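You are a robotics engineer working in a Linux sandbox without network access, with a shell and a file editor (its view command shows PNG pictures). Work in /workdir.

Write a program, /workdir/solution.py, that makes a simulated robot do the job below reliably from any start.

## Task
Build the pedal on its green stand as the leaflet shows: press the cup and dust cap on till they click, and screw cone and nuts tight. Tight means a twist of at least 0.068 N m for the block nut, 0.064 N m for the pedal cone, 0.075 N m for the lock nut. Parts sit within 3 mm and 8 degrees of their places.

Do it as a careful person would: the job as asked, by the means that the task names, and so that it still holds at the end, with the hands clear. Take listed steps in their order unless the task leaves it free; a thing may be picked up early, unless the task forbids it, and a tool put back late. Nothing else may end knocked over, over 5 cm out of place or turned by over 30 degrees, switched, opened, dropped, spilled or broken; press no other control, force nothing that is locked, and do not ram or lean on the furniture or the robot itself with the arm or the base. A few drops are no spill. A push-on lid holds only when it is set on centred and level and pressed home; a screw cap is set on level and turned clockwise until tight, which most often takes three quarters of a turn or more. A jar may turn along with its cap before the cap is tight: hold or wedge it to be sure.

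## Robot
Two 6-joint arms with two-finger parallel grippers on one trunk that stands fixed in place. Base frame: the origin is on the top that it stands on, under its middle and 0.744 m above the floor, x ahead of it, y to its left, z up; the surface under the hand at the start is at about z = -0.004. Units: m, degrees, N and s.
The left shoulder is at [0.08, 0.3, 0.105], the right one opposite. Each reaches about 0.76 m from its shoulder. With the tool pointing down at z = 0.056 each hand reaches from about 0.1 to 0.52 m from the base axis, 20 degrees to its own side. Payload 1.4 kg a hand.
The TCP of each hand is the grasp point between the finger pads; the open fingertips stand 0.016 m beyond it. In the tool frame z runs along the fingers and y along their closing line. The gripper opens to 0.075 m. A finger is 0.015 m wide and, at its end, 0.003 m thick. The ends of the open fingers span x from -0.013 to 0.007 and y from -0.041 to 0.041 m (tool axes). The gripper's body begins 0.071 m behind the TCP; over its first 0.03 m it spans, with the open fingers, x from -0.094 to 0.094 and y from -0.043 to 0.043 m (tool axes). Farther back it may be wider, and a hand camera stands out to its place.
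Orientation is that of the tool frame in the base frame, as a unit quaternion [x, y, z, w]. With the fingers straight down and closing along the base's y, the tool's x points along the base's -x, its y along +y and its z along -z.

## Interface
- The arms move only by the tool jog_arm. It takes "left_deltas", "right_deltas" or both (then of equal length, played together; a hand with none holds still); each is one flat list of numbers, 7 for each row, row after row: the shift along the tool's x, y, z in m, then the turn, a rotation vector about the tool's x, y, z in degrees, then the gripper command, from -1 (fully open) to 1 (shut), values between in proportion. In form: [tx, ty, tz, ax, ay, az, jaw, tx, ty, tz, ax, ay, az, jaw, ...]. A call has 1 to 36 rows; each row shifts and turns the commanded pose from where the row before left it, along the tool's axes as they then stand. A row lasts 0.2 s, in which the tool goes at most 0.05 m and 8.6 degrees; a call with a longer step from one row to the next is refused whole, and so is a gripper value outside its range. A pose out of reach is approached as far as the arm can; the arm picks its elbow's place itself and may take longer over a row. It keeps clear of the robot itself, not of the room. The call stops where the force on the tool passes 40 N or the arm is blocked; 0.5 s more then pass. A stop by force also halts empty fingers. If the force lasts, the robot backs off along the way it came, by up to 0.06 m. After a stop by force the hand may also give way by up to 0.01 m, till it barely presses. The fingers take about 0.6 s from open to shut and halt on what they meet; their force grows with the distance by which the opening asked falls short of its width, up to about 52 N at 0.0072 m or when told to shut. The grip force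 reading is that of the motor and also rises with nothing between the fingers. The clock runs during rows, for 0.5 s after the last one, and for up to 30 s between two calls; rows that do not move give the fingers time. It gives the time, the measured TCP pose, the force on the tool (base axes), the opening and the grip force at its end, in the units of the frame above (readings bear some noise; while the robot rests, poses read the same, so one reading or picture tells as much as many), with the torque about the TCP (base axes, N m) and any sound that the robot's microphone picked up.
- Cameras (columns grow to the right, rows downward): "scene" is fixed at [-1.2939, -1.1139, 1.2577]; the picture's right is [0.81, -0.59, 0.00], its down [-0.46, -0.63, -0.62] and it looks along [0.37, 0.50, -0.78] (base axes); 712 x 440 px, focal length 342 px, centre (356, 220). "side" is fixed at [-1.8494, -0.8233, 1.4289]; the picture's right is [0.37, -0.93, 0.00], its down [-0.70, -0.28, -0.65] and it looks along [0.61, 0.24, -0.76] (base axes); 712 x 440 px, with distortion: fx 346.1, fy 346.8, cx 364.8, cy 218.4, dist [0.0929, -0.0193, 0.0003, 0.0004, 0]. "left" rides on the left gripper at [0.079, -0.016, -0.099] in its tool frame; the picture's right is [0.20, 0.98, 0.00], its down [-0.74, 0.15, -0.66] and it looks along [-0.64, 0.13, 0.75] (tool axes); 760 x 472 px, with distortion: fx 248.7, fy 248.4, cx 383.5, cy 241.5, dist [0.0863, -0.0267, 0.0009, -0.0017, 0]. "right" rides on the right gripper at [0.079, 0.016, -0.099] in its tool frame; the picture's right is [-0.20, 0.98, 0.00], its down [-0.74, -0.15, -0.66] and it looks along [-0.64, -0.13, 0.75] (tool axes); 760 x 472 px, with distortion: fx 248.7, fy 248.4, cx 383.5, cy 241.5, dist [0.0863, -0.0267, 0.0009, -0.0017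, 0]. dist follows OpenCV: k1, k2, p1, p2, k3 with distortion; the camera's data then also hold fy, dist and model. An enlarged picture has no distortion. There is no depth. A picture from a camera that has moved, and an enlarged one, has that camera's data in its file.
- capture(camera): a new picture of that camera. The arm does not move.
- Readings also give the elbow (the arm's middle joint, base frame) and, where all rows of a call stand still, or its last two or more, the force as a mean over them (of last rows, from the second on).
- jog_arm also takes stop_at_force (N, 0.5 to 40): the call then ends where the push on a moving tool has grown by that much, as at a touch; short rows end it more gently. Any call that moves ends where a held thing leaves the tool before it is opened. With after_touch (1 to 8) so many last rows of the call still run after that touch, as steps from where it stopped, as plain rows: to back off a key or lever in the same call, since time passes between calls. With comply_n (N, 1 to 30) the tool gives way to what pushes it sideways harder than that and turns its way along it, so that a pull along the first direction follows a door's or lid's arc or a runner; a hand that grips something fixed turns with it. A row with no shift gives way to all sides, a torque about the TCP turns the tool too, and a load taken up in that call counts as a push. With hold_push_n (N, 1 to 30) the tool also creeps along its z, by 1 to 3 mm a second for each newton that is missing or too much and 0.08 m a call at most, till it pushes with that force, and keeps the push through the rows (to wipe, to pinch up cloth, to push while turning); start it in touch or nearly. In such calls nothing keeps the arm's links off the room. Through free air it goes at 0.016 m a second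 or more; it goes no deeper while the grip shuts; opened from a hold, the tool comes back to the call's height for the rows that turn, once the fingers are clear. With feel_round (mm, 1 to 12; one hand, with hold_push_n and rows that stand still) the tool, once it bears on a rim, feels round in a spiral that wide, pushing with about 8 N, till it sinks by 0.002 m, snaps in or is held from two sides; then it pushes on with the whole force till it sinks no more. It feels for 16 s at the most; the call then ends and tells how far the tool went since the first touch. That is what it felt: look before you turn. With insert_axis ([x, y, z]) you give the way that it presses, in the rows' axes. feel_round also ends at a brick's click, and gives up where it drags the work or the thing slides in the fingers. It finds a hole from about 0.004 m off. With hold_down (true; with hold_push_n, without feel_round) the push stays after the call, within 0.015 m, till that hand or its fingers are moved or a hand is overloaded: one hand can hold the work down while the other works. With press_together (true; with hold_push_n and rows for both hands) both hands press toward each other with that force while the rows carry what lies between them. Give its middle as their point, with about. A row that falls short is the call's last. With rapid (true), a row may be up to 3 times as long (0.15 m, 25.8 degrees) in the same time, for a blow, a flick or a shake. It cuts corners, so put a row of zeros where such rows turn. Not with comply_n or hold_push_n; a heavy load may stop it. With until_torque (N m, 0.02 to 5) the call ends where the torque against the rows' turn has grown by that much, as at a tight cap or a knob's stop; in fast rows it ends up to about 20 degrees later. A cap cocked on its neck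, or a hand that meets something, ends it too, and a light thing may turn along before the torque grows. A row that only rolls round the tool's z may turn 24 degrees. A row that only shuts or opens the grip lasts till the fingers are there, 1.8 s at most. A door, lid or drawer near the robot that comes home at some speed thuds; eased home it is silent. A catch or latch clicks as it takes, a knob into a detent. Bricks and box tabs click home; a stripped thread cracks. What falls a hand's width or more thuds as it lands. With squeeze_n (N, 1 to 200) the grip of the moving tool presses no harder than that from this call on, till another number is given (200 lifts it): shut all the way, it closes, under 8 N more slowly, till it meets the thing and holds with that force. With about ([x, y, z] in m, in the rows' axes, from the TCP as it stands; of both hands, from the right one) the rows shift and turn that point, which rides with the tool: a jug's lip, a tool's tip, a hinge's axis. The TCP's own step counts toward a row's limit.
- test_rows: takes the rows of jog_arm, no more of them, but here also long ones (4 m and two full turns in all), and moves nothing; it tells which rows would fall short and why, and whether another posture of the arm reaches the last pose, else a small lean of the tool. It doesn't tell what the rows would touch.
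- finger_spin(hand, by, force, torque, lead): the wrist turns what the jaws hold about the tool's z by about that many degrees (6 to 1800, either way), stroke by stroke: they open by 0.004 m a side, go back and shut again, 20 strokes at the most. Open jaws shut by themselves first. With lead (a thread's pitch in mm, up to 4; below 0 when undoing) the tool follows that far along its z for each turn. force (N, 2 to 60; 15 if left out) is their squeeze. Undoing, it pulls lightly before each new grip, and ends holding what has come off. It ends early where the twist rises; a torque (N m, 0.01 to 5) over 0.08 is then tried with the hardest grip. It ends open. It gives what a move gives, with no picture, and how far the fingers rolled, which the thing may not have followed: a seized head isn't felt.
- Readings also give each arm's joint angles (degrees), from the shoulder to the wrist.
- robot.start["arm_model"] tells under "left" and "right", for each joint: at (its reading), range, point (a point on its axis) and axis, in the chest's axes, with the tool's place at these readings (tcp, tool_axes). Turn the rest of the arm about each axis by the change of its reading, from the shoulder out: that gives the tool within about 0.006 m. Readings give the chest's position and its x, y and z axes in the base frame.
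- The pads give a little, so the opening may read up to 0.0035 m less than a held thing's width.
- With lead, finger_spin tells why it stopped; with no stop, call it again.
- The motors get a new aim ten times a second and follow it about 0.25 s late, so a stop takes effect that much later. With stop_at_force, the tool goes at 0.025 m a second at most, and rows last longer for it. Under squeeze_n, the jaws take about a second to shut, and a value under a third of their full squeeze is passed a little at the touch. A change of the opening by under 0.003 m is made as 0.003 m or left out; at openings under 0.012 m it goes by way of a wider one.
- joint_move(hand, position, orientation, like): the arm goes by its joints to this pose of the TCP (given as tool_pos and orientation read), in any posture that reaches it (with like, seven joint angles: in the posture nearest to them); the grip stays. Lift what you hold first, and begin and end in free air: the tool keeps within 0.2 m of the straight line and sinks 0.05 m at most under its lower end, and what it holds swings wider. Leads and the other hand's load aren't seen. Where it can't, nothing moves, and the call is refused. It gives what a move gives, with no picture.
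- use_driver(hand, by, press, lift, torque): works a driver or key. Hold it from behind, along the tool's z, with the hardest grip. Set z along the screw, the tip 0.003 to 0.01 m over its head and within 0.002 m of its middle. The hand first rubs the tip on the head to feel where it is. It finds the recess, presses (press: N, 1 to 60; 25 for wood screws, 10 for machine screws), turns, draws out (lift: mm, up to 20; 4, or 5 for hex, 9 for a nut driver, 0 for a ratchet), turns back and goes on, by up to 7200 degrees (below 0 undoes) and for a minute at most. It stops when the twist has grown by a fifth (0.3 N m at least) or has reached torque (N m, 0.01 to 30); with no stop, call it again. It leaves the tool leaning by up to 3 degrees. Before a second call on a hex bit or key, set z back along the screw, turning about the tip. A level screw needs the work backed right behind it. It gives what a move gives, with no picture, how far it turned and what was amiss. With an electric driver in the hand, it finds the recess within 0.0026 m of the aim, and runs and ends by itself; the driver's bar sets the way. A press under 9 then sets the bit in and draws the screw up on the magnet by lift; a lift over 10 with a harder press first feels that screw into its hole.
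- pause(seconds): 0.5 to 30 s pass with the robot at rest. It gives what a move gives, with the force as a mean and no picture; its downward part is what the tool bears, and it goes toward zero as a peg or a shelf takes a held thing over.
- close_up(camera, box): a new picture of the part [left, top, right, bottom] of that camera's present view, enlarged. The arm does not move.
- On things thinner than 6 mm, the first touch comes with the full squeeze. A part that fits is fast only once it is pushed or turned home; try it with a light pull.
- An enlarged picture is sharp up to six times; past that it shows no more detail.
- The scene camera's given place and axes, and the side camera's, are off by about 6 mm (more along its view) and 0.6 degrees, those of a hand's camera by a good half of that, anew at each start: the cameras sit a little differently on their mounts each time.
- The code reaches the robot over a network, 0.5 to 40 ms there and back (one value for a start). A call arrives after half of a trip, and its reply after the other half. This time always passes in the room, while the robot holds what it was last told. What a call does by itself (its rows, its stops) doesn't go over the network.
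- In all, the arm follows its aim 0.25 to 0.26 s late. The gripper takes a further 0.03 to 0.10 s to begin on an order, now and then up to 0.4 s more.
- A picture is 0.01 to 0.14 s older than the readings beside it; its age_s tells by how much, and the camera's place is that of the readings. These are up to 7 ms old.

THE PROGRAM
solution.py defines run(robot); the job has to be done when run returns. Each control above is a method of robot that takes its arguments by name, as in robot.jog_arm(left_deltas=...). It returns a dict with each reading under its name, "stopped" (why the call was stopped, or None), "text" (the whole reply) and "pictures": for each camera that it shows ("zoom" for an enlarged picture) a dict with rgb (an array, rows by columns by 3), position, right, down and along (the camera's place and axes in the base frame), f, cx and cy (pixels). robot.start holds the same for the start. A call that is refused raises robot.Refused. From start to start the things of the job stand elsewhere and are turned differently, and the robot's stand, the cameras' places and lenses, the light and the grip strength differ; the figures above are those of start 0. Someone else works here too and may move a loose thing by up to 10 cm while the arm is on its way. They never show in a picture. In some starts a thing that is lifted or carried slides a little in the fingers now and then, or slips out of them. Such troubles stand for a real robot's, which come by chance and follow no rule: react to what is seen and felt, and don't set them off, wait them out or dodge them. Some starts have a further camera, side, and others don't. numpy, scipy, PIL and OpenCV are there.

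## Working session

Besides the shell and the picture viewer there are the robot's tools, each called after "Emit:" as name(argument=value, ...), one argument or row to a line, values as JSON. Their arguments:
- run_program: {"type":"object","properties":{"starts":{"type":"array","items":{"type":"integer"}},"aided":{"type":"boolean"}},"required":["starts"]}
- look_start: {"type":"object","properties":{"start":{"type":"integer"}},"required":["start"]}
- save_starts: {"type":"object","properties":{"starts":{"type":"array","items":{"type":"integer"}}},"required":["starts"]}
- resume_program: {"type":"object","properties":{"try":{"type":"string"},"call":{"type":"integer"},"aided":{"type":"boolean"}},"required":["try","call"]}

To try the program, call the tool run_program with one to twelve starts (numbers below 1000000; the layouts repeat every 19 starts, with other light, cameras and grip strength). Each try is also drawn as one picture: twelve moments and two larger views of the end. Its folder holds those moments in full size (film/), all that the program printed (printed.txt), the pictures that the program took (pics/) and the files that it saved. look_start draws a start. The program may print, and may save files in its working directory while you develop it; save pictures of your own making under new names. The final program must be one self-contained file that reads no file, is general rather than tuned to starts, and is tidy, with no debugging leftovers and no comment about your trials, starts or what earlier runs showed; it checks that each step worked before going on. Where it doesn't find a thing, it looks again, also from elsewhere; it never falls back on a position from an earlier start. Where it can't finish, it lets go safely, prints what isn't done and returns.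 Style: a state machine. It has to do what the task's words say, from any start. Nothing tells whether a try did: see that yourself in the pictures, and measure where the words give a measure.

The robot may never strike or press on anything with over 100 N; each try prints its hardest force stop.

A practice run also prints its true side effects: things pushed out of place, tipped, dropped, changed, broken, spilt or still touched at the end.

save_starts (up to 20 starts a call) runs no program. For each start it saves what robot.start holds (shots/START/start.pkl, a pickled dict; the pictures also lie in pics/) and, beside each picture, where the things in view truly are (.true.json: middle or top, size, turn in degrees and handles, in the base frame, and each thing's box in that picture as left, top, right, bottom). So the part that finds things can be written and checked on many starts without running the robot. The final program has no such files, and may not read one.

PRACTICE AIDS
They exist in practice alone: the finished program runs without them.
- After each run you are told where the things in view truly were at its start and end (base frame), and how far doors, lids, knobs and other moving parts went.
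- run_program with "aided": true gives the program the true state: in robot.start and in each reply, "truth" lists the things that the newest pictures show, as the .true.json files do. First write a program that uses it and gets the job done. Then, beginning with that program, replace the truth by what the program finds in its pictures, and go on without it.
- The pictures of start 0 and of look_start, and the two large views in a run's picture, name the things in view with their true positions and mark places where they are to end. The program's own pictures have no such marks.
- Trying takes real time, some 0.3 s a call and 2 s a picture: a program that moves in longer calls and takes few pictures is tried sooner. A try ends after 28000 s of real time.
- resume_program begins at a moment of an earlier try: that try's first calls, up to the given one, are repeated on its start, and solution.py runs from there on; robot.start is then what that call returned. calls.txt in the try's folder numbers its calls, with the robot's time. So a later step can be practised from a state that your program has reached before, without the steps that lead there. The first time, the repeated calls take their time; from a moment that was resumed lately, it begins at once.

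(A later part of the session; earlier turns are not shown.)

```bash
cd /workdir/dev && export PYTHONPATH=.:$PYTHONPATH && (timeout 570 python3 sim.py 209 1 0 > /tmp/s209.txt 2>&1 & timeout 570 python3 sim.py 217 2 0 > /tmp/s217.txt 2>&1; wait); tail -15 /tmp/s209.txt; tail -15 /tmp/s217.txt
```

```text
The barrel is in place.
The tread block is in place.
The tread block is in place.
The end plate is in place.
The block nut is in place.
The block nut is in place.
The cup is in place.
The ball cage is in place.
The cone is in place.
PICK: the fingers missed the washer
The washer is in place.
The lock nut is in place.
The dust cap is in place.
The pedal is built.
clock 2021.6000000002343 wall 517.9795944690704 [('barrel', np.float64(55.5), False), ('tread block', np.float64(55.5), False), ('tread block', np.float64(55.5), False), ('end plate', np.float64(135.5), False), ('block nut', np.float64(138.0), np.True_), ('block nut', np.float64(138.0), np.True_), ('cup', np.float64(132.0), True), ('ball cage', np.float64(141.0), False), ('cone', np.float64(144.7), np.True_), ('washer', np.float64(154.6), False), ('lock nut', np.float64(156.5), np.True_), ('dust cap', np.float64(140.2), True)]
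```

```bash
cd /workdir && cp -r src bak/src_039 && cp solution.py bak/solution_039.py && grep -n "open(\|pickle\|truth\|imwrite\|np.save" solution.py; pkill -f sim.py
```

```text
(no output)
```

Emit:
run_program(
  starts=[234,235,236,237,238,239,240,242,243,245,246,247],
)

```text
start 234: the program ran to its end; ended at 3373 s after 2448 calls; force stops 0; side effects: none; picture: runs/040_start234/film.png
truly, at the start (base frame, m): chrome barrel middle [0.454, 0.168, 0.051], turned -140.0 degrees; tread block middle [0.386, 0.198, 0.051], turned -49.0 degrees; tread block middle [0.406, 0.415, 0.013], turned -139.0 degrees; end plate middle [0.419, 0.263, 0.021], turned -140.0 degrees; block nut middle [0.503, 0.302, 0.02], turned -140.0 degrees; block nut middle [0.471, 0.34, 0.02], turned -140.0 degrees; pedal cup middle [0.324, 0.004, 0.018], turned -40.0 degrees; dust cap middle [0.113, -0.037, 0.024], turned 130.0 degrees; pedal stand middle [0.334, 0.131, 0.093], turned -140.0 degrees; rubber-block footpedal board middle [0.334, 0.131, 0.012], turned -140.0 degrees; leaflet middle [0.47, -0.124, 0.132], turned -132.0 degrees; green work shorts middle [0.744, 0.446, 0.032], its own corners (two of the hem, then the upper outer ends) [[0.785, 0.468, 0.0], [0.694, 0.561, 0.0], [0.615, 0.492, 0.005], [0.692, 0.363, 0.001]], the middle of its top edge [0.679, 0.491, 0.0], 18% lying open
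truly, at the end (base frame, m): chrome barrel middle [0.334, 0.132, 0.107], turned -164.0 degrees; tread block middle [0.353, 0.148, 0.107], turned -52.0 degrees; tread block middle [0.314, 0.114, 0.107], turned 40.0 degrees; end plate middle [0.334, 0.131, 0.148], turned -140.0 degrees; ball cage middle [0.334, 0.132, 0.154], turned -115.0 degrees; copper washer middle [0.335, 0.132, 0.166], turned -130.0 degrees; block nut middle [0.314, 0.115, 0.153], turned 123.0 degrees; block nut middle [0.354, 0.148, 0.153], turned 130.0 degrees; pedal cup middle [0.334, 0.131, 0.151], turned -34.0 degrees; pedal cone middle [0.334, 0.131, 0.161], turned -125.0 degrees; lock nut middle [0.334, 0.131, 0.171], turned -111.0 degrees; dust cap middle [0.334, 0.131, 0.166], turned -171.0 degrees; pedal stand middle [0.334, 0.131, 0.093], turned -140.0 degrees; leaflet middle [0.47, -0.124, 0.132], turned -132.0 degrees; rubber-block footpedal board middle [0.334, 0.131, 0.012], turned -140.0 degrees
The barrel is in place.
The tread block is in place.
PICK: the tread block has moved
PICK: no arm can take the tread block
The tread block is in place.
The end plate is in place.
The block nut is in place.
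The block nut is in place.
The cup is in place.
The ball cage is in place.
The cone is in place.
The washer is in place.
The lock nut is in place.
The dust cap is in place.
The pedal is built.

start 235: the program ran to its end; ended at 3400 s after 2404 calls; force stops 1, the hardest at 40 N; side effects: none; picture: runs/040_start235/film.png
truly, at the start (base frame, m): chrome barrel middle [0.426, 0.172, 0.05], turned -122.0 degrees; tread block middle [0.261, 0.186, 0.05], turned 52.0 degrees; tread block middle [0.524, 0.282, 0.05], turned 127.0 degrees; end plate middle [0.363, 0.252, 0.021], turned -122.0 degrees; ball cage middle [0.277, -0.071, 0.02], turned -122.0 degrees; block nut middle [0.431, 0.315, 0.02], turned -122.0 degrees; block nut middle [0.389, 0.341, 0.02], turned -122.0 degrees; pedal cup middle [0.361, -0.009, 0.017], turned -24.0 degrees; pedal cone middle [0.245, -0.122, 0.02], turned -122.0 degrees; pedal stand middle [0.323, 0.1, 0.093], turned -122.0 degrees; rubber-block footpedal board middle [0.323, 0.1, 0.011], turned -122.0 degrees; green work shorts middle [0.615, 0.527, 0.032], its own corners (two of the hem, then the upper outer ends) [[0.647, 0.56, 0.0], [0.533, 0.62, 0.0], [0.479, 0.531, 0.004], [0.592, 0.431, 0.001]], the middle of its top edge [0.54, 0.549, 0.0], 18% lying open; leaflet middle [0.531, -0.046, 0.131], turned -119.0 degrees; saddle spring middle [0.129, -0.162, -0.254], turned -122.0 degrees
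truly, at the end (base frame, m): chrome barrel middle [0.317, 0.107, 0.106], turned -117.0 degrees; tread block middle [0.302, 0.085, 0.106], turned 56.0 degrees; tread block middle [0.332, 0.128, 0.106], turned 56.0 degrees; end plate middle [0.317, 0.107, 0.148], turned -125.0 degrees; block nut middle [0.303, 0.086, 0.152], turned 66.0 degrees; block nut middle [0.332, 0.129, 0.152], turned 65.0 degrees; pedal cup middle [0.317, 0.107, 0.151], turned -9.0 degrees; dust cap middle [0.317, 0.107, 0.166], turned -112.0 degrees; pedal stand middle [0.317, 0.107, 0.093], turned -124.0 degrees; rubber-block footpedal board middle [0.318, 0.107, 0.011], turned -123.0 degrees; leaflet middle [0.531, -0.046, 0.131], turned -119.0 degrees
The barrel is in place.
The tread block is in place.
The tread block is in place.
The end plate is in place.
FIX: the left arm was stopped: stopped in row 6 (left hand): the force on the tool passed its limit at 40 N (the readings are from after the stop); the commanded pose is now the measured one
The block nut is in place.
The block nut is in place.
The cup is in place.
The ball cage is in place.
The cone is in place.
The washer is in place.
The lock nut is in place.
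PICK: the left arm has fallen short
The dust cap is in place.
The pedal is built.

start 236: the program ran to its end; ended at 1451 s after 696 calls; force stops 0; side effects: none; picture: runs/040_start236/film.png
truly, at the start (base frame, m): chrome barrel middle [0.592, 0.045, 0.047], turned -168.0 degrees; tread block middle [0.649, 0.104, 0.047], turned -156.0 degrees; tread block middle [0.778, 0.184, 0.007], turned 86.0 degrees; end plate middle [0.606, 0.145, 0.018], turned -168.0 degrees; copper washer middle [0.353, 0.085, 0.017], turned -168.0 degrees; block nut middle [0.689, 0.189, 0.017], turned -168.0 degrees; pedal cup middle [0.372, -0.003, 0.018], turned -168.0 degrees; dust cap middle [0.182, -0.046, 0.008], turned -107.0 degrees; pedal stand middle [0.469, 0.069, 0.09], turned -168.0 degrees; rubber-block footpedal board middle [0.469, 0.069, 0.008], turned -168.0 degrees; leaflet middle [0.572, -0.158, 0.128], turned -169.0 degrees
truly, at the end (base frame, m): chrome barrel middle [0.469, 0.069, 0.103], turned 178.0 degrees; tread block middle [0.495, 0.075, 0.103], turned -78.0 degrees; tread block middle [0.524, 0.162, 0.047], turned 164.0 degrees; end plate middle [0.606, 0.145, 0.018], turned -168.0 degrees; ball cage middle [0.314, -0.015, 0.017], turned -168.0 degrees; copper washer middle [0.353, 0.085, 0.017], turned -168.0 degrees; block nut middle [0.7, 0.14, 0.017], turned -168.0 degrees; block nut middle [0.689, 0.189, 0.017], turned -168.0 degrees; pedal cup middle [0.372, -0.003, 0.018], turned -168.0 degrees; lock nut middle [0.295, 0.073, 0.017], turned -168.0 degrees; dust cap middle [0.182, -0.046, 0.008], turned -107.0 degrees; pedal stand middle [0.469, 0.069, 0.09], turned -168.0 degrees; leaflet middle [0.572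, -0.158, 0.128], turned -169.0 degrees; rubber-block footpedal board middle [0.469, 0.069, 0.008], turned -168.0 degrees
The barrel is in place.
The tread block is in place.
PICK: no arm can take the tread block
PICK: the tread block is not where it was
PICK: the tread block is not where it was
PICK: the tread block is not where it was
PICK: the tread block is not where it was
PICK: the left arm has fallen short
PICK: the left arm has fallen short
PICK: the tread block is not where it was
PICK: the tread block is not where it was
PICK: the tread block is not where it was
PICK: the tread block is not where it was
PICK: the fingers do not get to the tread block
Not done: tread block, end plate, block nut, block nut, cup, ball cage, cone, washer, lock nut, dust cap

start 237: the program ran to its end; ended at 3101 s after 2165 calls; force stops 0; side effects: none; picture: runs/040_start237/film.png
truly, at the start (base frame, m): chrome barrel middle [0.397, 0.157, 0.044], turned -95.0 degrees; tread block middle [0.251, 0.217, 0.044], turned -7.0 degrees; tread block middle [0.443, 0.317, 0.044], turned 170.0 degrees; end plate middle [0.306, 0.201, 0.014], turned -95.0 degrees; ball cage middle [0.371, -0.127, 0.014], turned -95.0 degrees; block nut middle [0.339, 0.288, 0.013], turned -95.0 degrees; block nut middle [0.289, 0.293, 0.013], turned -95.0 degrees; pedal cup middle [0.418, 0.0, 0.011], turned -135.0 degrees; pedal cone middle [0.365, -0.186, 0.013], turned -95.0 degrees; dust cap middle [0.321, -0.262, 0.004], turned 173.0 degrees; pedal stand middle [0.337, 0.047, 0.086], turned -95.0 degrees; rubber-block footpedal board middle [0.337, 0.047, 0.005], turned -95.0 degrees; green work shorts middle [0.41, 0.559, 0.025], its own corners (two of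 the hem, then the upper outer ends) [[0.425, 0.603, -0.007], [0.295, 0.606, -0.007], [0.286, 0.502, -0.003], [0.431, 0.463, -0.006]], the middle of its top edge [0.333, 0.546, -0.007], 18% lying open; leaflet middle [0.592, -0.004, 0.124], turned -101.0 degrees
truly, at the end (base frame, m): chrome barrel middle [0.337, 0.047, 0.1], turned -114.0 degrees; tread block middle [0.333, 0.021, 0.1], turned -9.0 degrees; tread block middle [0.339, 0.072, 0.1], turned 85.0 degrees; end plate middle [0.336, 0.047, 0.141], turned -96.0 degrees; block nut middle [0.339, 0.073, 0.146], turned 127.0 degrees; block nut middle [0.334, 0.021, 0.146], turned 138.0 degrees; pedal cup middle [0.336, 0.047, 0.144], turned -83.0 degrees; dust cap middle [0.336, 0.047, 0.159], turned 36.0 degrees; pedal stand middle [0.336, 0.047, 0.086], turned -96.0 degrees; rubber-block footpedal board middle [0.337, 0.047, 0.005], turned -95.0 degrees; green work shorts middle [0.41, 0.559, 0.025], its own corners (two of the hem, then the upper outer ends) [[0.425, 0.603, -0.007], [0.295, 0.606, -0.007], [0.286, 0.502, -0.003], [0.431, 0.463, -0.006]], the middle of its top edge [0.333, 0.546, -0.007], 18% lying open
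The barrel is in place.
The tread block is in place.
The tread block is in place.
The end plate is in place.
The block nut is in place.
The block nut is in place.
The cup is in place.
The ball cage is in place.
The cone is in place.
The washer is in place.
The lock nut is in place.
The dust cap is in place.
The pedal is built.

start 238: the program ran to its end; ended at 3236 s after 2326 calls; force stops 0; side effects: none; picture: runs/040_start238/film.png
truly, at the start (base frame, m): chrome barrel middle [0.45, 0.164, 0.046], turned -123.0 degrees; tread block middle [0.369, 0.296, 0.046], turned 173.0 degrees; tread block middle [0.55, 0.216, 0.046], turned -1.0 degrees; end plate middle [0.389, 0.245, 0.016], turned -123.0 degrees; ball cage middle [0.296, -0.076, 0.016], turned -123.0 degrees; block nut middle [0.459, 0.307, 0.016], turned -123.0 degrees; block nut middle [0.417, 0.334, 0.016], turned -123.0 degrees; pedal cup middle [0.314, -0.006, 0.013], turned 6.0 degrees; pedal cone middle [0.263, -0.126, 0.016], turned -123.0 degrees; lock nut middle [0.22, -0.027, 0.015], turned -123.0 degrees; dust cap middle [0.218, -0.112, 0.019], turned -56.0 degrees; pedal stand middle [0.346, 0.094, 0.089], turned -123.0 degrees; rubber-block footpedal board middle [0.346, 0.094, 0.007], turned -123.0 degrees; leaflet middle [0.529, -0.1, 0.127], turned -124.0 degrees; green work shorts middle [0.648, 0.514, 0.028], its own corners (two of the hem, then the upper outer ends) [[0.681, 0.547, -0.004], [0.568, 0.609, -0.004], [0.511, 0.521, 0.0], [0.622, 0.419, -0.004]], the middle of its top edge [0.573, 0.538, -0.004], 18% lying open
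truly, at the end (base frame, m): chrome barrel middle [0.346, 0.094, 0.102], turned -145.0 degrees; tread block middle [0.331, 0.072, 0.102], turned 146.0 degrees; tread block middle [0.36, 0.116, 0.102], turned -33.0 degrees; end plate middle [0.346, 0.094, 0.143], turned 57.0 degrees; block nut middle [0.332, 0.072, 0.148], turned 95.0 degrees; block nut middle [0.36, 0.116, 0.148], turned 48.0 degrees; pedal cup middle [0.346, 0.094, 0.146], turned 74.0 degrees; dust cap middle [0.346, 0.094, 0.161], turned -15.0 degrees; pedal stand middle [0.346, 0.094, 0.089], turned -123.0 degrees; rubber-block footpedal board middle [0.346, 0.094, 0.007], turned -123.0 degrees; leaflet middle [0.529, -0.1, 0.127], turned -124.0 degrees
The barrel is in place.
The tread block is in place.
The tread block is in place.
The end plate is in place.
The block nut is in place.
The block nut is in place.
The cup is in place.
The ball cage is in place.
The cone is in place.
The washer is in place.
FIX: the left arm was stopped: stopped in row 5 (left hand): the held thing left the tool; the commanded pose is now the measured one
The lock nut is in place.
The dust cap is in place.
The pedal is built.

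start 239: the program ran to its end; ended at 3555 s after 2498 calls; force stops 0; side effects: none; picture: runs/040_start239/film.png
truly, at the start (base frame, m): chrome barrel middle [0.396, 0.143, 0.043], turned -95.0 degrees; tread block middle [0.259, 0.052, 0.043], turned -30.0 degrees; tread block middle [0.386, 0.343, 0.031], turned 156.0 degrees; end plate middle [0.304, 0.186, 0.013], turned -95.0 degrees; ball cage middle [0.373, -0.141, 0.013], turned -95.0 degrees; block nut middle [0.336, 0.273, 0.012], turned -95.0 degrees; pedal cup middle [0.425, -0.027, 0.009], turned -179.0 degrees; pedal cone middle [0.368, -0.201, 0.012], turned -95.0 degrees; dust cap middle [0.431, -0.294, 0.004], turned 45.0 degrees; green work shorts middle [0.403, 0.545, 0.024], its own corners (two of the hem, then the upper outer ends) [[0.417, 0.59, -0.008], [0.288, 0.591, -0.008], [0.28, 0.487, -0.004], [0.426, 0.45, -0.007]], the middle of its top edge [0.326, 0.531, -0.008], 18% lying open; pedal stand middle [0.337, 0.033, 0.085], turned -95.0 degrees; rubber-block footpedal board middle [0.337, 0.033, 0.003], turned -95.0 degrees; leaflet middle [0.621, -0.036, 0.123], turned -93.0 degrees; nose spring middle [0.365, -0.301, -0.265], turned -95.0 degrees; saddle spring middle [0.283, -0.289, -0.262], turned -95.0 degrees; saddle spring middle [0.203, -0.283, -0.262], turned -95.0 degrees
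truly, at the end (base frame, m): chrome barrel middle [0.336, 0.032, 0.098], turned -102.0 degrees; tread block middle [0.339, 0.058, 0.098], turned -96.0 degrees; tread block middle [0.333, 0.006, 0.098], turned 85.0 degrees; end plate middle [0.336, 0.032, 0.14], turned -95.0 degrees; block nut middle [0.339, 0.058, 0.144], turned 175.0 degrees; block nut middle [0.333, 0.006, 0.144], turned 35.0 degrees; pedal cup middle [0.336, 0.032, 0.143], turned -156.0 degrees; dust cap middle [0.336, 0.032, 0.158], turned 170.0 degrees; pedal stand middle [0.336, 0.032, 0.085], turned -96.0 degrees; rubber-block footpedal board middle [0.337, 0.033, 0.003], turned -95.0 degrees; green work shorts middle [0.403, 0.545, 0.024], its own corners (two of the hem, then the upper outer ends) [[0.417, 0.59, -0.008], [0.288, 0.591, -0.008], [0.28, 0.487, -0.004], [0.426, 0.45, -0.007]], the middle of its top edge [0.326, 0.531, -0.008], 18% lying open
The barrel is in place.
The tread block is in place.
The tread block is in place.
The end plate is in place.
The block nut is in place.
FIX: the right arm was stopped: stopped in row 4 (right hand): the held thing left the tool; the commanded pose is now the measured one
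The block nut is in place.
PICK: the right arm was stopped: stopped in row 12 (right hand): the held thing left the tool; the commanded pose is now the measured one
The cup is in place.
The ball cage is in place.
The cone is in place.
The washer is in place.
The lock nut is in place.
The dust cap is in place.
The pedal is built.

start 240: the program ran to its end; ended at 3367 s after 2348 calls; force stops 0; side effects: none; picture: runs/040_start240/film.png
truly, at the start (base frame, m): chrome barrel middle [0.398, 0.17, 0.044], turned -93.0 degrees; tread block middle [0.251, 0.224, 0.044], turned 54.0 degrees; tread block middle [0.256, 0.391, 0.032], turned 150.0 degrees; end plate middle [0.305, 0.211, 0.014], turned -93.0 degrees; ball cage middle [0.381, -0.115, 0.014], turned -93.0 degrees; block nut middle [0.335, 0.299, 0.013], turned -93.0 degrees; block nut middle [0.285, 0.302, 0.013], turned -93.0 degrees; pedal cup middle [0.447, 0.001, 0.01], turned 81.0 degrees; pedal cone middle [0.378, -0.174, 0.013], turned -93.0 degrees; dust cap middle [0.264, -0.248, 0.005], turned 179.0 degrees; pedal stand middle [0.341, 0.058, 0.086], turned -93.0 degrees; rubber-block footpedal board middle [0.341, 0.058, 0.004], turned -93.0 degrees; green work shorts middle [0.397, 0.572, 0.025], its own corners (two of the hem, then the upper outer ends) [[0.41, 0.617, -0.007], [0.281, 0.616, -0.007], [0.275, 0.511, -0.003], [0.422, 0.477, -0.006]], the middle of its top edge [0.321, 0.556, -0.007], 18% lying open; leaflet middle [0.596, -0.02, 0.124], turned -92.0 degrees
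truly, at the end (base frame, m): chrome barrel middle [0.341, 0.058, 0.1], turned -109.0 degrees; tread block middle [0.342, 0.084, 0.099], turned 87.0 degrees; tread block middle [0.339, 0.031, 0.099], turned -5.0 degrees; end plate middle [0.341, 0.058, 0.141], turned -94.0 degrees; block nut middle [0.343, 0.084, 0.145], turned -161.0 degrees; block nut middle [0.339, 0.032, 0.145], turned 149.0 degrees; pedal cup middle [0.341, 0.058, 0.144], turned 98.0 degrees; dust cap middle [0.341, 0.058, 0.159], turned -91.0 degrees; pedal stand middle [0.341, 0.058, 0.086], turned -94.0 degrees; rubber-block footpedal board middle [0.341, 0.058, 0.004], turned -93.0 degrees
The barrel is in place.
The tread block is in place.
The tread block is in place.
The end plate is in place.
FIX: the left arm was stopped: stopped in row 2 (left hand): the held thing left the tool; the commanded pose is now the measured one
The block nut is in place.
The block nut is in place.
The cup is in place.
The ball cage is in place.
The cone is in place.
The washer is in place.
The lock nut is in place.
The dust cap is in place.
The pedal is built.

start 242: the program ran to its end; ended at 3634 s after 2510 calls; force stops 0; side effects: none; picture: runs/040_start242/film.png
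truly, at the start (base frame, m): chrome barrel middle [0.479, 0.146, 0.045], turned -143.0 degrees; tread block middle [0.269, 0.153, 0.045], turned 163.0 degrees; tread block middle [0.633, 0.121, 0.006], turned 30.0 degrees; end plate middle [0.45, 0.243, 0.015], turned -143.0 degrees; block nut middle [0.537, 0.277, 0.015], turned -143.0 degrees; block nut middle [0.507, 0.317, 0.015], turned -143.0 degrees; pedal stand middle [0.357, 0.117, 0.088], turned -143.0 degrees; rubber-block footpedal board middle [0.357, 0.117, 0.006], turned -143.0 degrees; leaflet middle [0.519, -0.096, 0.126], turned -141.0 degrees; green work shorts middle [0.785, 0.406, 0.027], its own corners (two of the hem, then the upper outer ends) [[0.828, 0.425, -0.005], [0.743, 0.523, -0.006], [0.66, 0.46, -0.001], [0.729, 0.326, -0.005]], the middle of its top edge [0.724, 0.454, -0.005], 18% lying open; saddle top middle [0.361, 0.12, -0.207], turned -143.0 degrees; sprung saddle board middle [0.345, 0.133, -0.281], turned -143.0 degrees
truly, at the end (base frame, m): chrome barrel middle [0.358, 0.125, 0.101], turned -136.0 degrees; tread block middle [0.376, 0.144, 0.101], turned 135.0 degrees; tread block middle [0.34, 0.107, 0.101], turned 46.0 degrees; end plate middle [0.358, 0.126, 0.142], turned -135.0 degrees; block nut middle [0.34, 0.107, 0.147], turned 105.0 degrees; block nut middle [0.377, 0.144, 0.147], turned -41.0 degrees; pedal cup middle [0.358, 0.126, 0.145], turned 28.0 degrees; dust cap middle [0.358, 0.126, 0.16], turned 95.0 degrees; pedal stand middle [0.358, 0.126, 0.088], turned -135.0 degrees; rubber-block footpedal board middle [0.357, 0.117, 0.006], turned -143.0 degrees; leaflet middle [0.519, -0.096, 0.126], turned -141.0 degrees
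The barrel is in place.
The tread block is in place.
PICK: no arm can take the tread block
The tread block is in place.
The end plate is in place.
FIX: the left arm has fallen short
The block nut is in place.
FIX: the block nut does not show on the pedal
FIX: the block nut does not show on the pedal
The block nut is in place.
PUT_ON: the cup has slid in the fingers
The cup is in place.
The ball cage is in place.
The cone is in place.
The washer is in place.
The lock nut is in place.
PUT_ON: the dust cap has slid in the fingers
The dust cap is in place.
The pedal is built.

start 243: the program ran to its end; ended at 3260 s after 2358 calls; force stops 0; side effects: none; picture: runs/040_start243/film.png
truly, at the start (base frame, m): chrome barrel middle [0.415, 0.18, 0.047], turned -125.0 degrees; tread block middle [0.454, 0.154, 0.047], turned 72.0 degrees; tread block middle [0.333, 0.37, 0.035], turned 73.0 degrees; end plate middle [0.357, 0.263, 0.017], turned -125.0 degrees; block nut middle [0.43, 0.323, 0.016], turned -125.0 degrees; block nut middle [0.389, 0.351, 0.016], turned -125.0 degrees; pedal cup middle [0.427, 0.042, 0.002], turned 40.0 degrees; dust cap middle [0.262, -0.205, 0.008], turned 68.0 degrees; pedal stand middle [0.308, 0.115, 0.089], turned -125.0 degrees; rubber-block footpedal board middle [0.308, 0.115, 0.007], turned -125.0 degrees; leaflet middle [0.507, -0.062, 0.127], turned -129.0 degrees; green work shorts middle [0.626, 0.522, 0.028], its own corners (two of the hem, then the upper outer ends) [[0.661, 0.553, -0.004], [0.55, 0.621, -0.004], [0.49, 0.535, 0.0], [0.597, 0.429, -0.003]], the middle of its top edge [0.552, 0.549, -0.004], 18% lying open; reflector bracket middle [0.234, 0.24, -0.261], turned 145.0 degrees
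truly, at the end (base frame, m): chrome barrel middle [0.308, 0.114, 0.103], turned -132.0 degrees; tread block middle [0.323, 0.136, 0.103], turned 54.0 degrees; tread block middle [0.293, 0.093, 0.103], turned 54.0 degrees; end plate middle [0.308, 0.115, 0.144], turned -125.0 degrees; ball cage middle [0.308, 0.114, 0.149], turned -111.0 degrees; block nut middle [0.293, 0.093, 0.149], turned 148.0 degrees; block nut middle [0.323, 0.136, 0.149], turned 118.0 degrees; pedal cup middle [0.308, 0.115, 0.147], turned 40.0 degrees; dust cap middle [0.308, 0.115, 0.162], turned 73.0 degrees; pedal stand middle [0.308, 0.115, 0.089], turned -125.0 degrees; rubber-block footpedal board middle [0.308, 0.115, 0.007], turned -125.0 degrees; leaflet middle [0.507, -0.062, 0.127], turned -129.0 degrees
The barrel is in place.
The tread block is in place.
The tread block is in place.
The end plate is in place.
The block nut is in place.
The block nut is in place.
The cup is in place.
The ball cage is in place.
The cone is in place.
The washer is in place.
The lock nut is in place.
The dust cap is in place.
The pedal is built.

start 245: the program ran to its end; ended at 3284 s after 2280 calls; force stops 0; side effects: none; picture: runs/040_start245/film.png
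truly, at the start (base frame, m): chrome barrel middle [0.376, 0.226, 0.044], turned -85.0 degrees; tread block middle [0.34, 0.238, 0.044], turned -8.0 degrees; tread block middle [0.221, 0.397, 0.032], turned -102.0 degrees; end plate middle [0.279, 0.253, 0.014], turned -85.0 degrees; ball cage middle [0.401, -0.058, 0.014], turned -85.0 degrees; block nut middle [0.296, 0.345, 0.014], turned -85.0 degrees; pedal cup middle [0.446, 0.102, 0.011], turned 87.0 degrees; pedal cone middle [0.406, -0.118, 0.014], turned -85.0 degrees; dust cap middle [0.295, -0.164, 0.017], turned 100.0 degrees; pedal stand middle [0.336, 0.107, 0.087], turned -85.0 degrees; rubber-block footpedal board middle [0.336, 0.107, 0.005], turned -85.0 degrees; leaflet middle [0.607, 0.046, 0.125], turned -78.0 degrees; green work shorts middle [0.318, 0.624, 0.026], its own corners (two of the hem, then the upper outer ends) [[0.324, 0.67, -0.007], [0.196, 0.65, -0.007], [0.206, 0.546, -0.002], [0.356, 0.533, -0.006]], the middle of its top edge [0.244, 0.597, -0.007], 18% lying open; nose spring middle [0.419, -0.217, -0.264], turned -85.0 degrees; saddle spring middle [0.336, -0.219, -0.26], turned -85.0 degrees; saddle spring middle [0.256, -0.226, -0.26], turned -85.0 degrees
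truly, at the end (base frame, m): chrome barrel middle [0.338, 0.097, 0.1], turned -100.0 degrees; tread block middle [0.343, 0.122, 0.1], turned -102.0 degrees; tread block middle [0.333, 0.071, 0.1], turned 78.0 degrees; end plate middle [0.338, 0.098, 0.141], turned -102.0 degrees; block nut middle [0.344, 0.123, 0.146], turned 119.0 degrees; block nut middle [0.333, 0.072, 0.146], turned 141.0 degrees; pedal cup middle [0.338, 0.097, 0.144], turned 120.0 degrees; dust cap middle [0.338, 0.097, 0.159], turned 130.0 degrees; pedal stand middle [0.338, 0.097, 0.087], turned -102.0 degrees; rubber-block footpedal board middle [0.336, 0.107, 0.005], turned -85.0 degrees
The barrel is in place.
The tread block is in place.
The tread block is in place.
The end plate is in place.
The block nut is in place.
FIX: the right arm was stopped: stopped in row 4 (right hand): the held thing left the tool; the commanded pose is now the measured one
The block nut is in place.
The cup is in place.
The ball cage is in place.
The cone is in place.
The washer is in place.
The lock nut is in place.
The dust cap is in place.
The pedal is built.

start 246: the program ran to its end; ended at 3172 s after 2268 calls; force stops 0; side effects: none; picture: runs/040_start246/film.png
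truly, at the start (base frame, m): chrome barrel middle [0.425, 0.106, 0.045], turned -98.0 degrees; tread block middle [0.272, 0.01, 0.045], turned 15.0 degrees; tread block middle [0.384, 0.322, 0.033], turned -137.0 degrees; end plate middle [0.336, 0.155, 0.015], turned -98.0 degrees; ball cage middle [0.383, -0.176, 0.015], turned -98.0 degrees; block nut middle [0.374, 0.24, 0.015], turned -98.0 degrees; block nut middle [0.325, 0.248, 0.015], turned -98.0 degrees; pedal cup middle [0.432, -0.06, 0.012], turned -96.0 degrees; pedal cone middle [0.375, -0.235, 0.015], turned -98.0 degrees; dust cap middle [0.331, -0.225, 0.018], turned 51.0 degrees; green work shorts middle [0.46, 0.507, 0.027], its own corners (two of the hem, then the upper outer ends) [[0.477, 0.55, -0.006], [0.347, 0.561, -0.006], [0.333, 0.457, -0.001], [0.476, 0.41, -0.005]], the middle of its top edge [0.382, 0.498, -0.006], 18% lying open; pedal stand middle [0.359, 0.0, 0.088], turned -98.0 degrees; rubber-block footpedal board middle [0.359, 0.0, 0.006], turned -98.0 degrees; leaflet middle [0.621, -0.013, 0.126], turned -108.0 degrees
truly, at the end (base frame, m): chrome barrel middle [0.357, 0.0, 0.101], turned -96.0 degrees; tread block middle [0.352, -0.026, 0.101], turned 79.0 degrees; tread block middle [0.362, 0.025, 0.101], turned 79.0 degrees; end plate middle [0.357, 0.0, 0.142], turned -100.0 degrees; block nut middle [0.353, -0.026, 0.147], turned 177.0 degrees; block nut middle [0.362, 0.025, 0.147], turned -102.0 degrees; pedal cup middle [0.358, 0.0, 0.145], turned -92.0 degrees; dust cap middle [0.358, 0.0, 0.16], turned 95.0 degrees; pedal stand middle [0.358, 0.0, 0.088], turned -101.0 degrees; green work shorts middle [0.46, 0.507, 0.027], its own corners (two of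 the hem, then the upper outer ends) [[0.477, 0.55, -0.006], [0.347, 0.561, -0.006], [0.333, 0.457, -0.001], [0.476, 0.41, -0.005]], the middle of its top edge [0.382, 0.498, -0.006], 18% lying open; rubber-block footpedal board middle [0.359, 0.0, 0.006], turned -98.0 degrees
The barrel is in place.
The tread block is in place.
The tread block is in place.
The end plate is in place.
The block nut is in place.
The block nut is in place.
The cup is in place.
The ball cage is in place.
The cone is in place.
The washer is in place.
The lock nut is in place.
The dust cap is in place.
The pedal is built.

start 247: the program ran to its end; ended at 3370 s after 2354 calls; force stops 0; side effects: none; picture: runs/040_start247/film.png
truly, at the start (base frame, m): chrome barrel middle [0.477, 0.16, 0.048], turned -131.0 degrees; tread block middle [0.503, 0.237, 0.048], turned -54.0 degrees; tread block middle [0.622, 0.206, 0.036], turned -144.0 degrees; end plate middle [0.429, 0.249, 0.018], turned -131.0 degrees; ball cage middle [0.29, -0.055, 0.018], turned -131.0 degrees; block nut middle [0.507, 0.3, 0.018], turned -131.0 degrees; block nut middle [0.469, 0.333, 0.018], turned -131.0 degrees; pedal cup middle [0.409, 0.052, 0.015], turned -1.0 degrees; pedal cone middle [0.25, -0.1, 0.018], turned -131.0 degrees; dust cap middle [0.212, -0.184, 0.009], turned -3.0 degrees; pedal stand middle [0.364, 0.106, 0.091], turned -131.0 degrees; rubber-block footpedal board middle [0.364, 0.106, 0.009], turned -131.0 degrees; leaflet middle [0.525, -0.122, 0.129], turned -129.0 degrees; green work shorts middle [0.723, 0.478, 0.03], its own corners (two of the hem, then the upper outer ends) [[0.761, 0.506, -0.003], [0.657, 0.584, -0.003], [0.589, 0.505, 0.002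], [0.684, 0.388, -0.002]], the middle of its top edge [0.653, 0.513, -0.003], 18% lying open; sprung saddle board middle [0.349, 0.119, -0.278], turned -131.0 degrees
truly, at the end (base frame, m): chrome barrel middle [0.364, 0.106, 0.104], turned -138.0 degrees; tread block middle [0.381, 0.125, 0.104], turned -39.0 degrees; tread block middle [0.347, 0.086, 0.104], turned -130.0 degrees; end plate middle [0.364, 0.107, 0.145], turned -132.0 degrees; block nut middle [0.347, 0.087, 0.15], turned 91.0 degrees; block nut middle [0.381, 0.126, 0.15], turned 47.0 degrees; pedal cup middle [0.364, 0.106, 0.148], turned -26.0 degrees; dust cap middle [0.364, 0.106, 0.163], turned -14.0 degrees; pedal stand middle [0.364, 0.106, 0.091], turned -131.0 degrees; rubber-block footpedal board middle [0.364, 0.106, 0.009], turned -131.0 degrees; leaflet middle [0.525, -0.122, 0.129], turned -129.0 degrees
The barrel is in place.
The tread block is in place.
The tread block is in place.
The end plate is in place.
The block nut is in place.
The block nut is in place.
The cup is in place.
The ball cage is in place.
The cone is in place.
The washer is in place.
The lock nut is in place.
PICK: the dust cap is not where it was
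The dust cap is in place.
The pedal is built.
```

View /workdir/runs/040_start245/film.png

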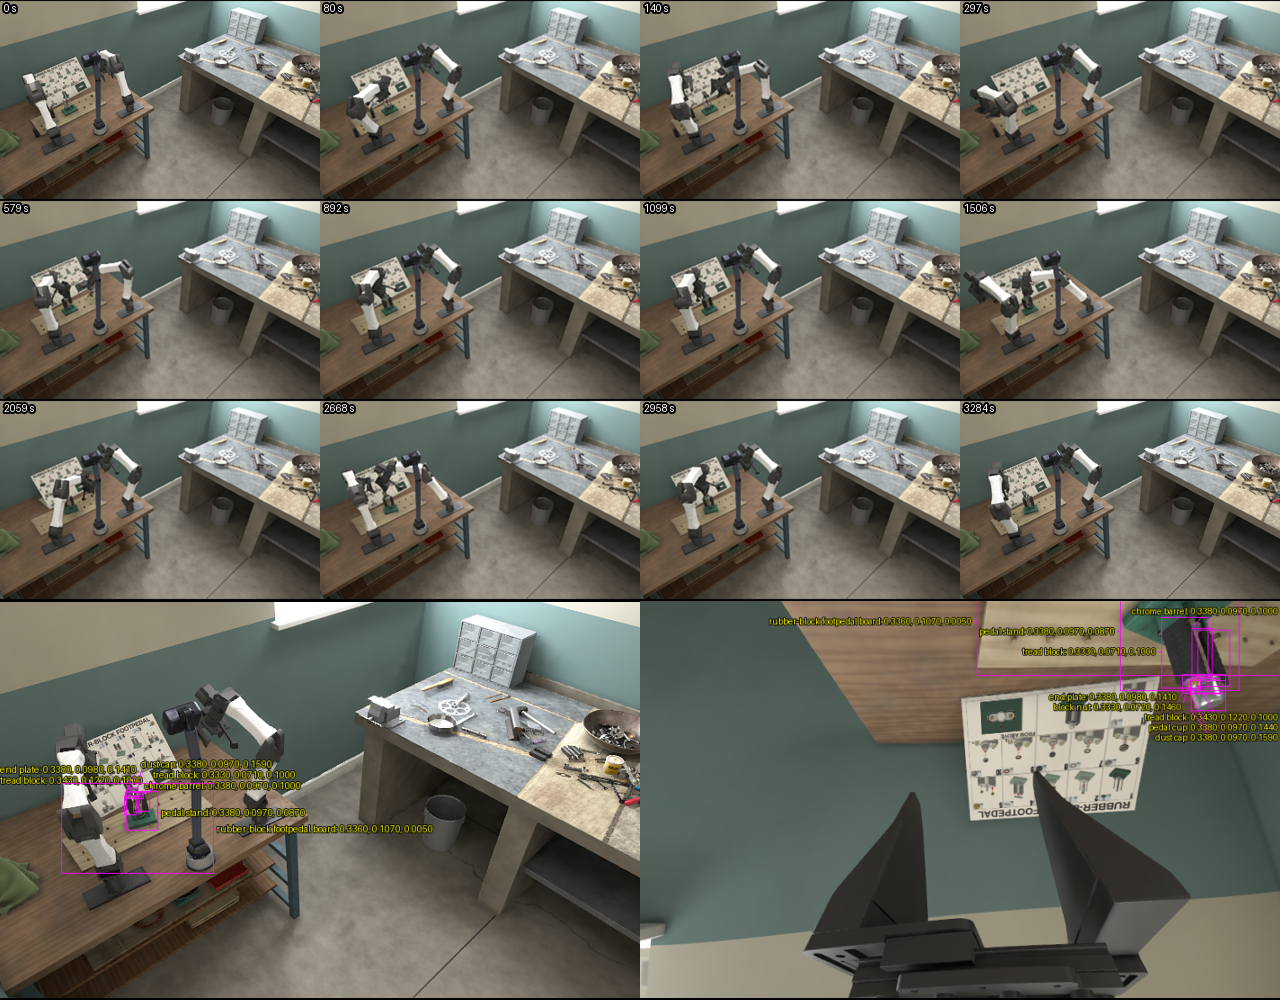

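View /workdir/runs/040_start236/film.png

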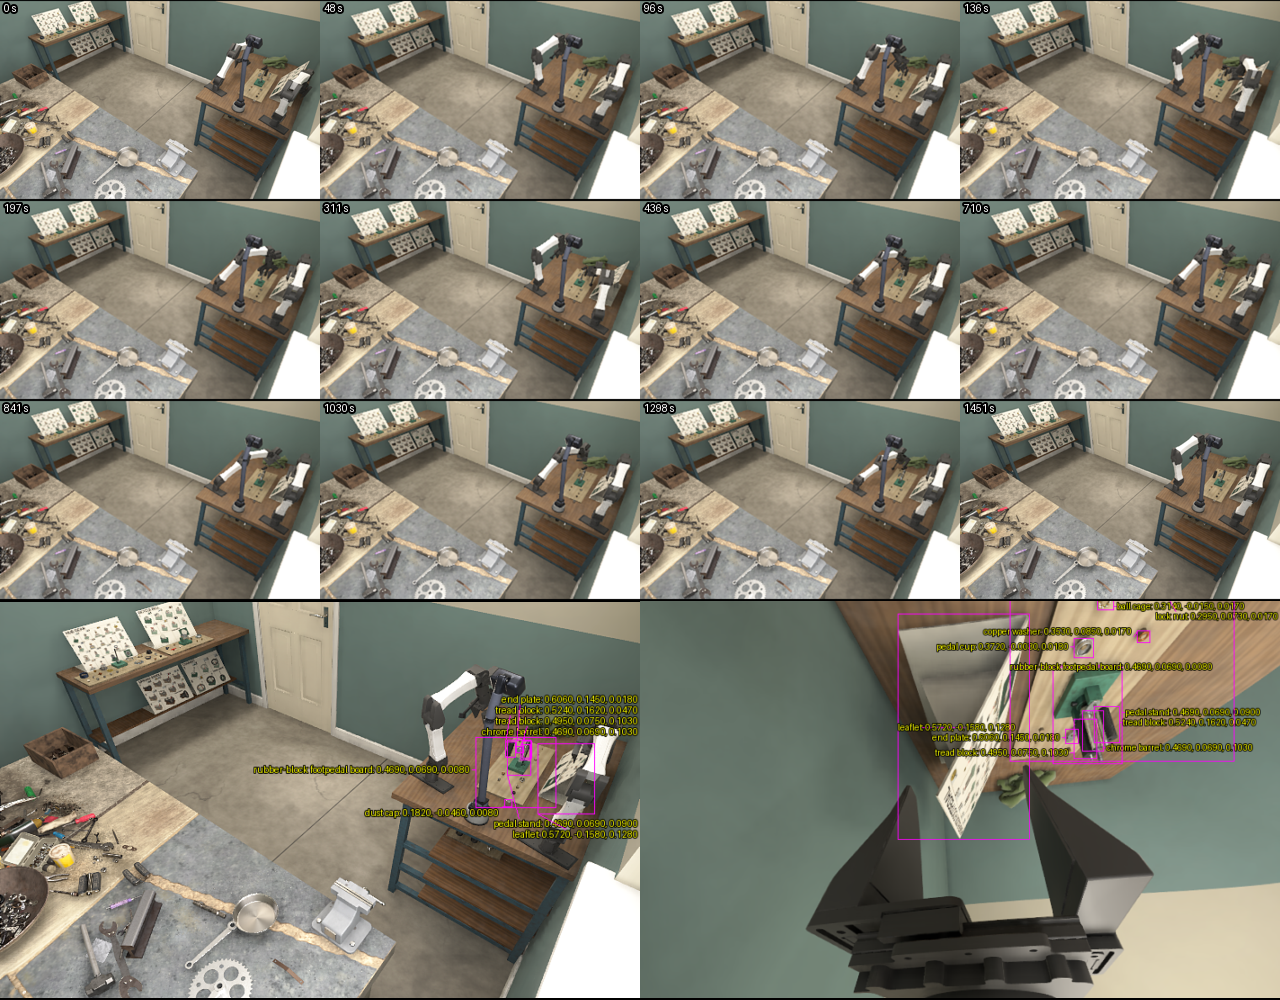

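```bash
cd /workdir; ls runs/040_start236 | head; ls runs/040_start236/pics | wc -l; cat dev/tq.py; cat dev/pm.py; sed -n 1,5p runs/040_start236/calls.txt | cut -c1-400
```

```text
calls.txt
film
film.png
pics
printed.txt
solution.py
412
"""tq.py GLOB: per screwing: idle twist, the proofs' twists, last height, strokes; per press: force at snap"""
import sys,glob,re,numpy as np
for d in sorted(glob.glob('/workdir/runs/'+sys.argv[1])):
    out=[]; T=[]; z=0; n=0; f=None; W=[]
    for l in open(d+'/log.txt'):
        if l.startswith('  turned'): T.append(float(l.split()[-1]))
        elif l.startswith('  shut'): n+=1
        elif l.startswith('  at ['): z=float(l[6:l.index(']')].split()[2])
        elif l.startswith('  push'): p=int(l.split()[1]); f=p if f=='s' else f
        elif 'snap' in l or 'click' in l: f='s'
        elif 'crack' in l or 'thud' in l: out.append(l.strip()[-22:])
        elif 'NEXT_STEP' in l:
            if T: out.append('%.2f>%s z%.1f n%d'%(np.median(T),'/'.join('%.0f'%(100*t) for t in sorted(T)[-2:]),z,n))
            elif f: out.append('snap%s'%f)
            elif 'cup' in l or 'cap' in l: out.append('NOSNAP')
            T=[]; n=0; f=None
    print(d.split('start')[1],' | '.join(out).replace('0.','.'))
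import sys,glob,cv2,numpy as np,json,os
# pm.py RUN a b [cols] [scale] [every]: montage of a final run's pictures between two call numbers
run=sys.argv[1]; R=[tuple(map(int,(x+"-"+x).split("-")[:2])) for x in sys.argv[2].split(",")]; cols=int(sys.argv[3]); sc=float(sys.argv[4]); ev=1
fs=sorted((int(os.path.basename(f).split('_')[0]),f) for f in glob.glob(f'/workdir/runs/{run}/pics/*.png'))
ims=[]
for n,f in [x for x in fs if any(a<=x[0]<=b for a,b in R)][::ev]:
    im=cv2.imread(f); j=json.load(open(f[:-3]+'json'))
    if j['down'][2]>0: im=im[::-1,::-1]
    im=cv2.resize(np.ascontiguousarray(im),(int(760*sc),int(472*sc)),interpolation=cv2.INTER_AREA); cv2.putText(im,str(n),(4,18),0,.6,(0,255,255),2); ims.append(im)
while len(ims)%cols: ims.append(0*ims[0])
cv2.imwrite('/workdir/pics/m.png',np.vstack([np.hstack(ims[i:i+cols]) for i in range(0,len(ims),cols)])); print(len(ims))
1 7.8 s jog_arm
2 9.2 s jog_arm
3 9.9 s joint_move
4 16.5 s jog_arm
5 17.2 s joint_move
```

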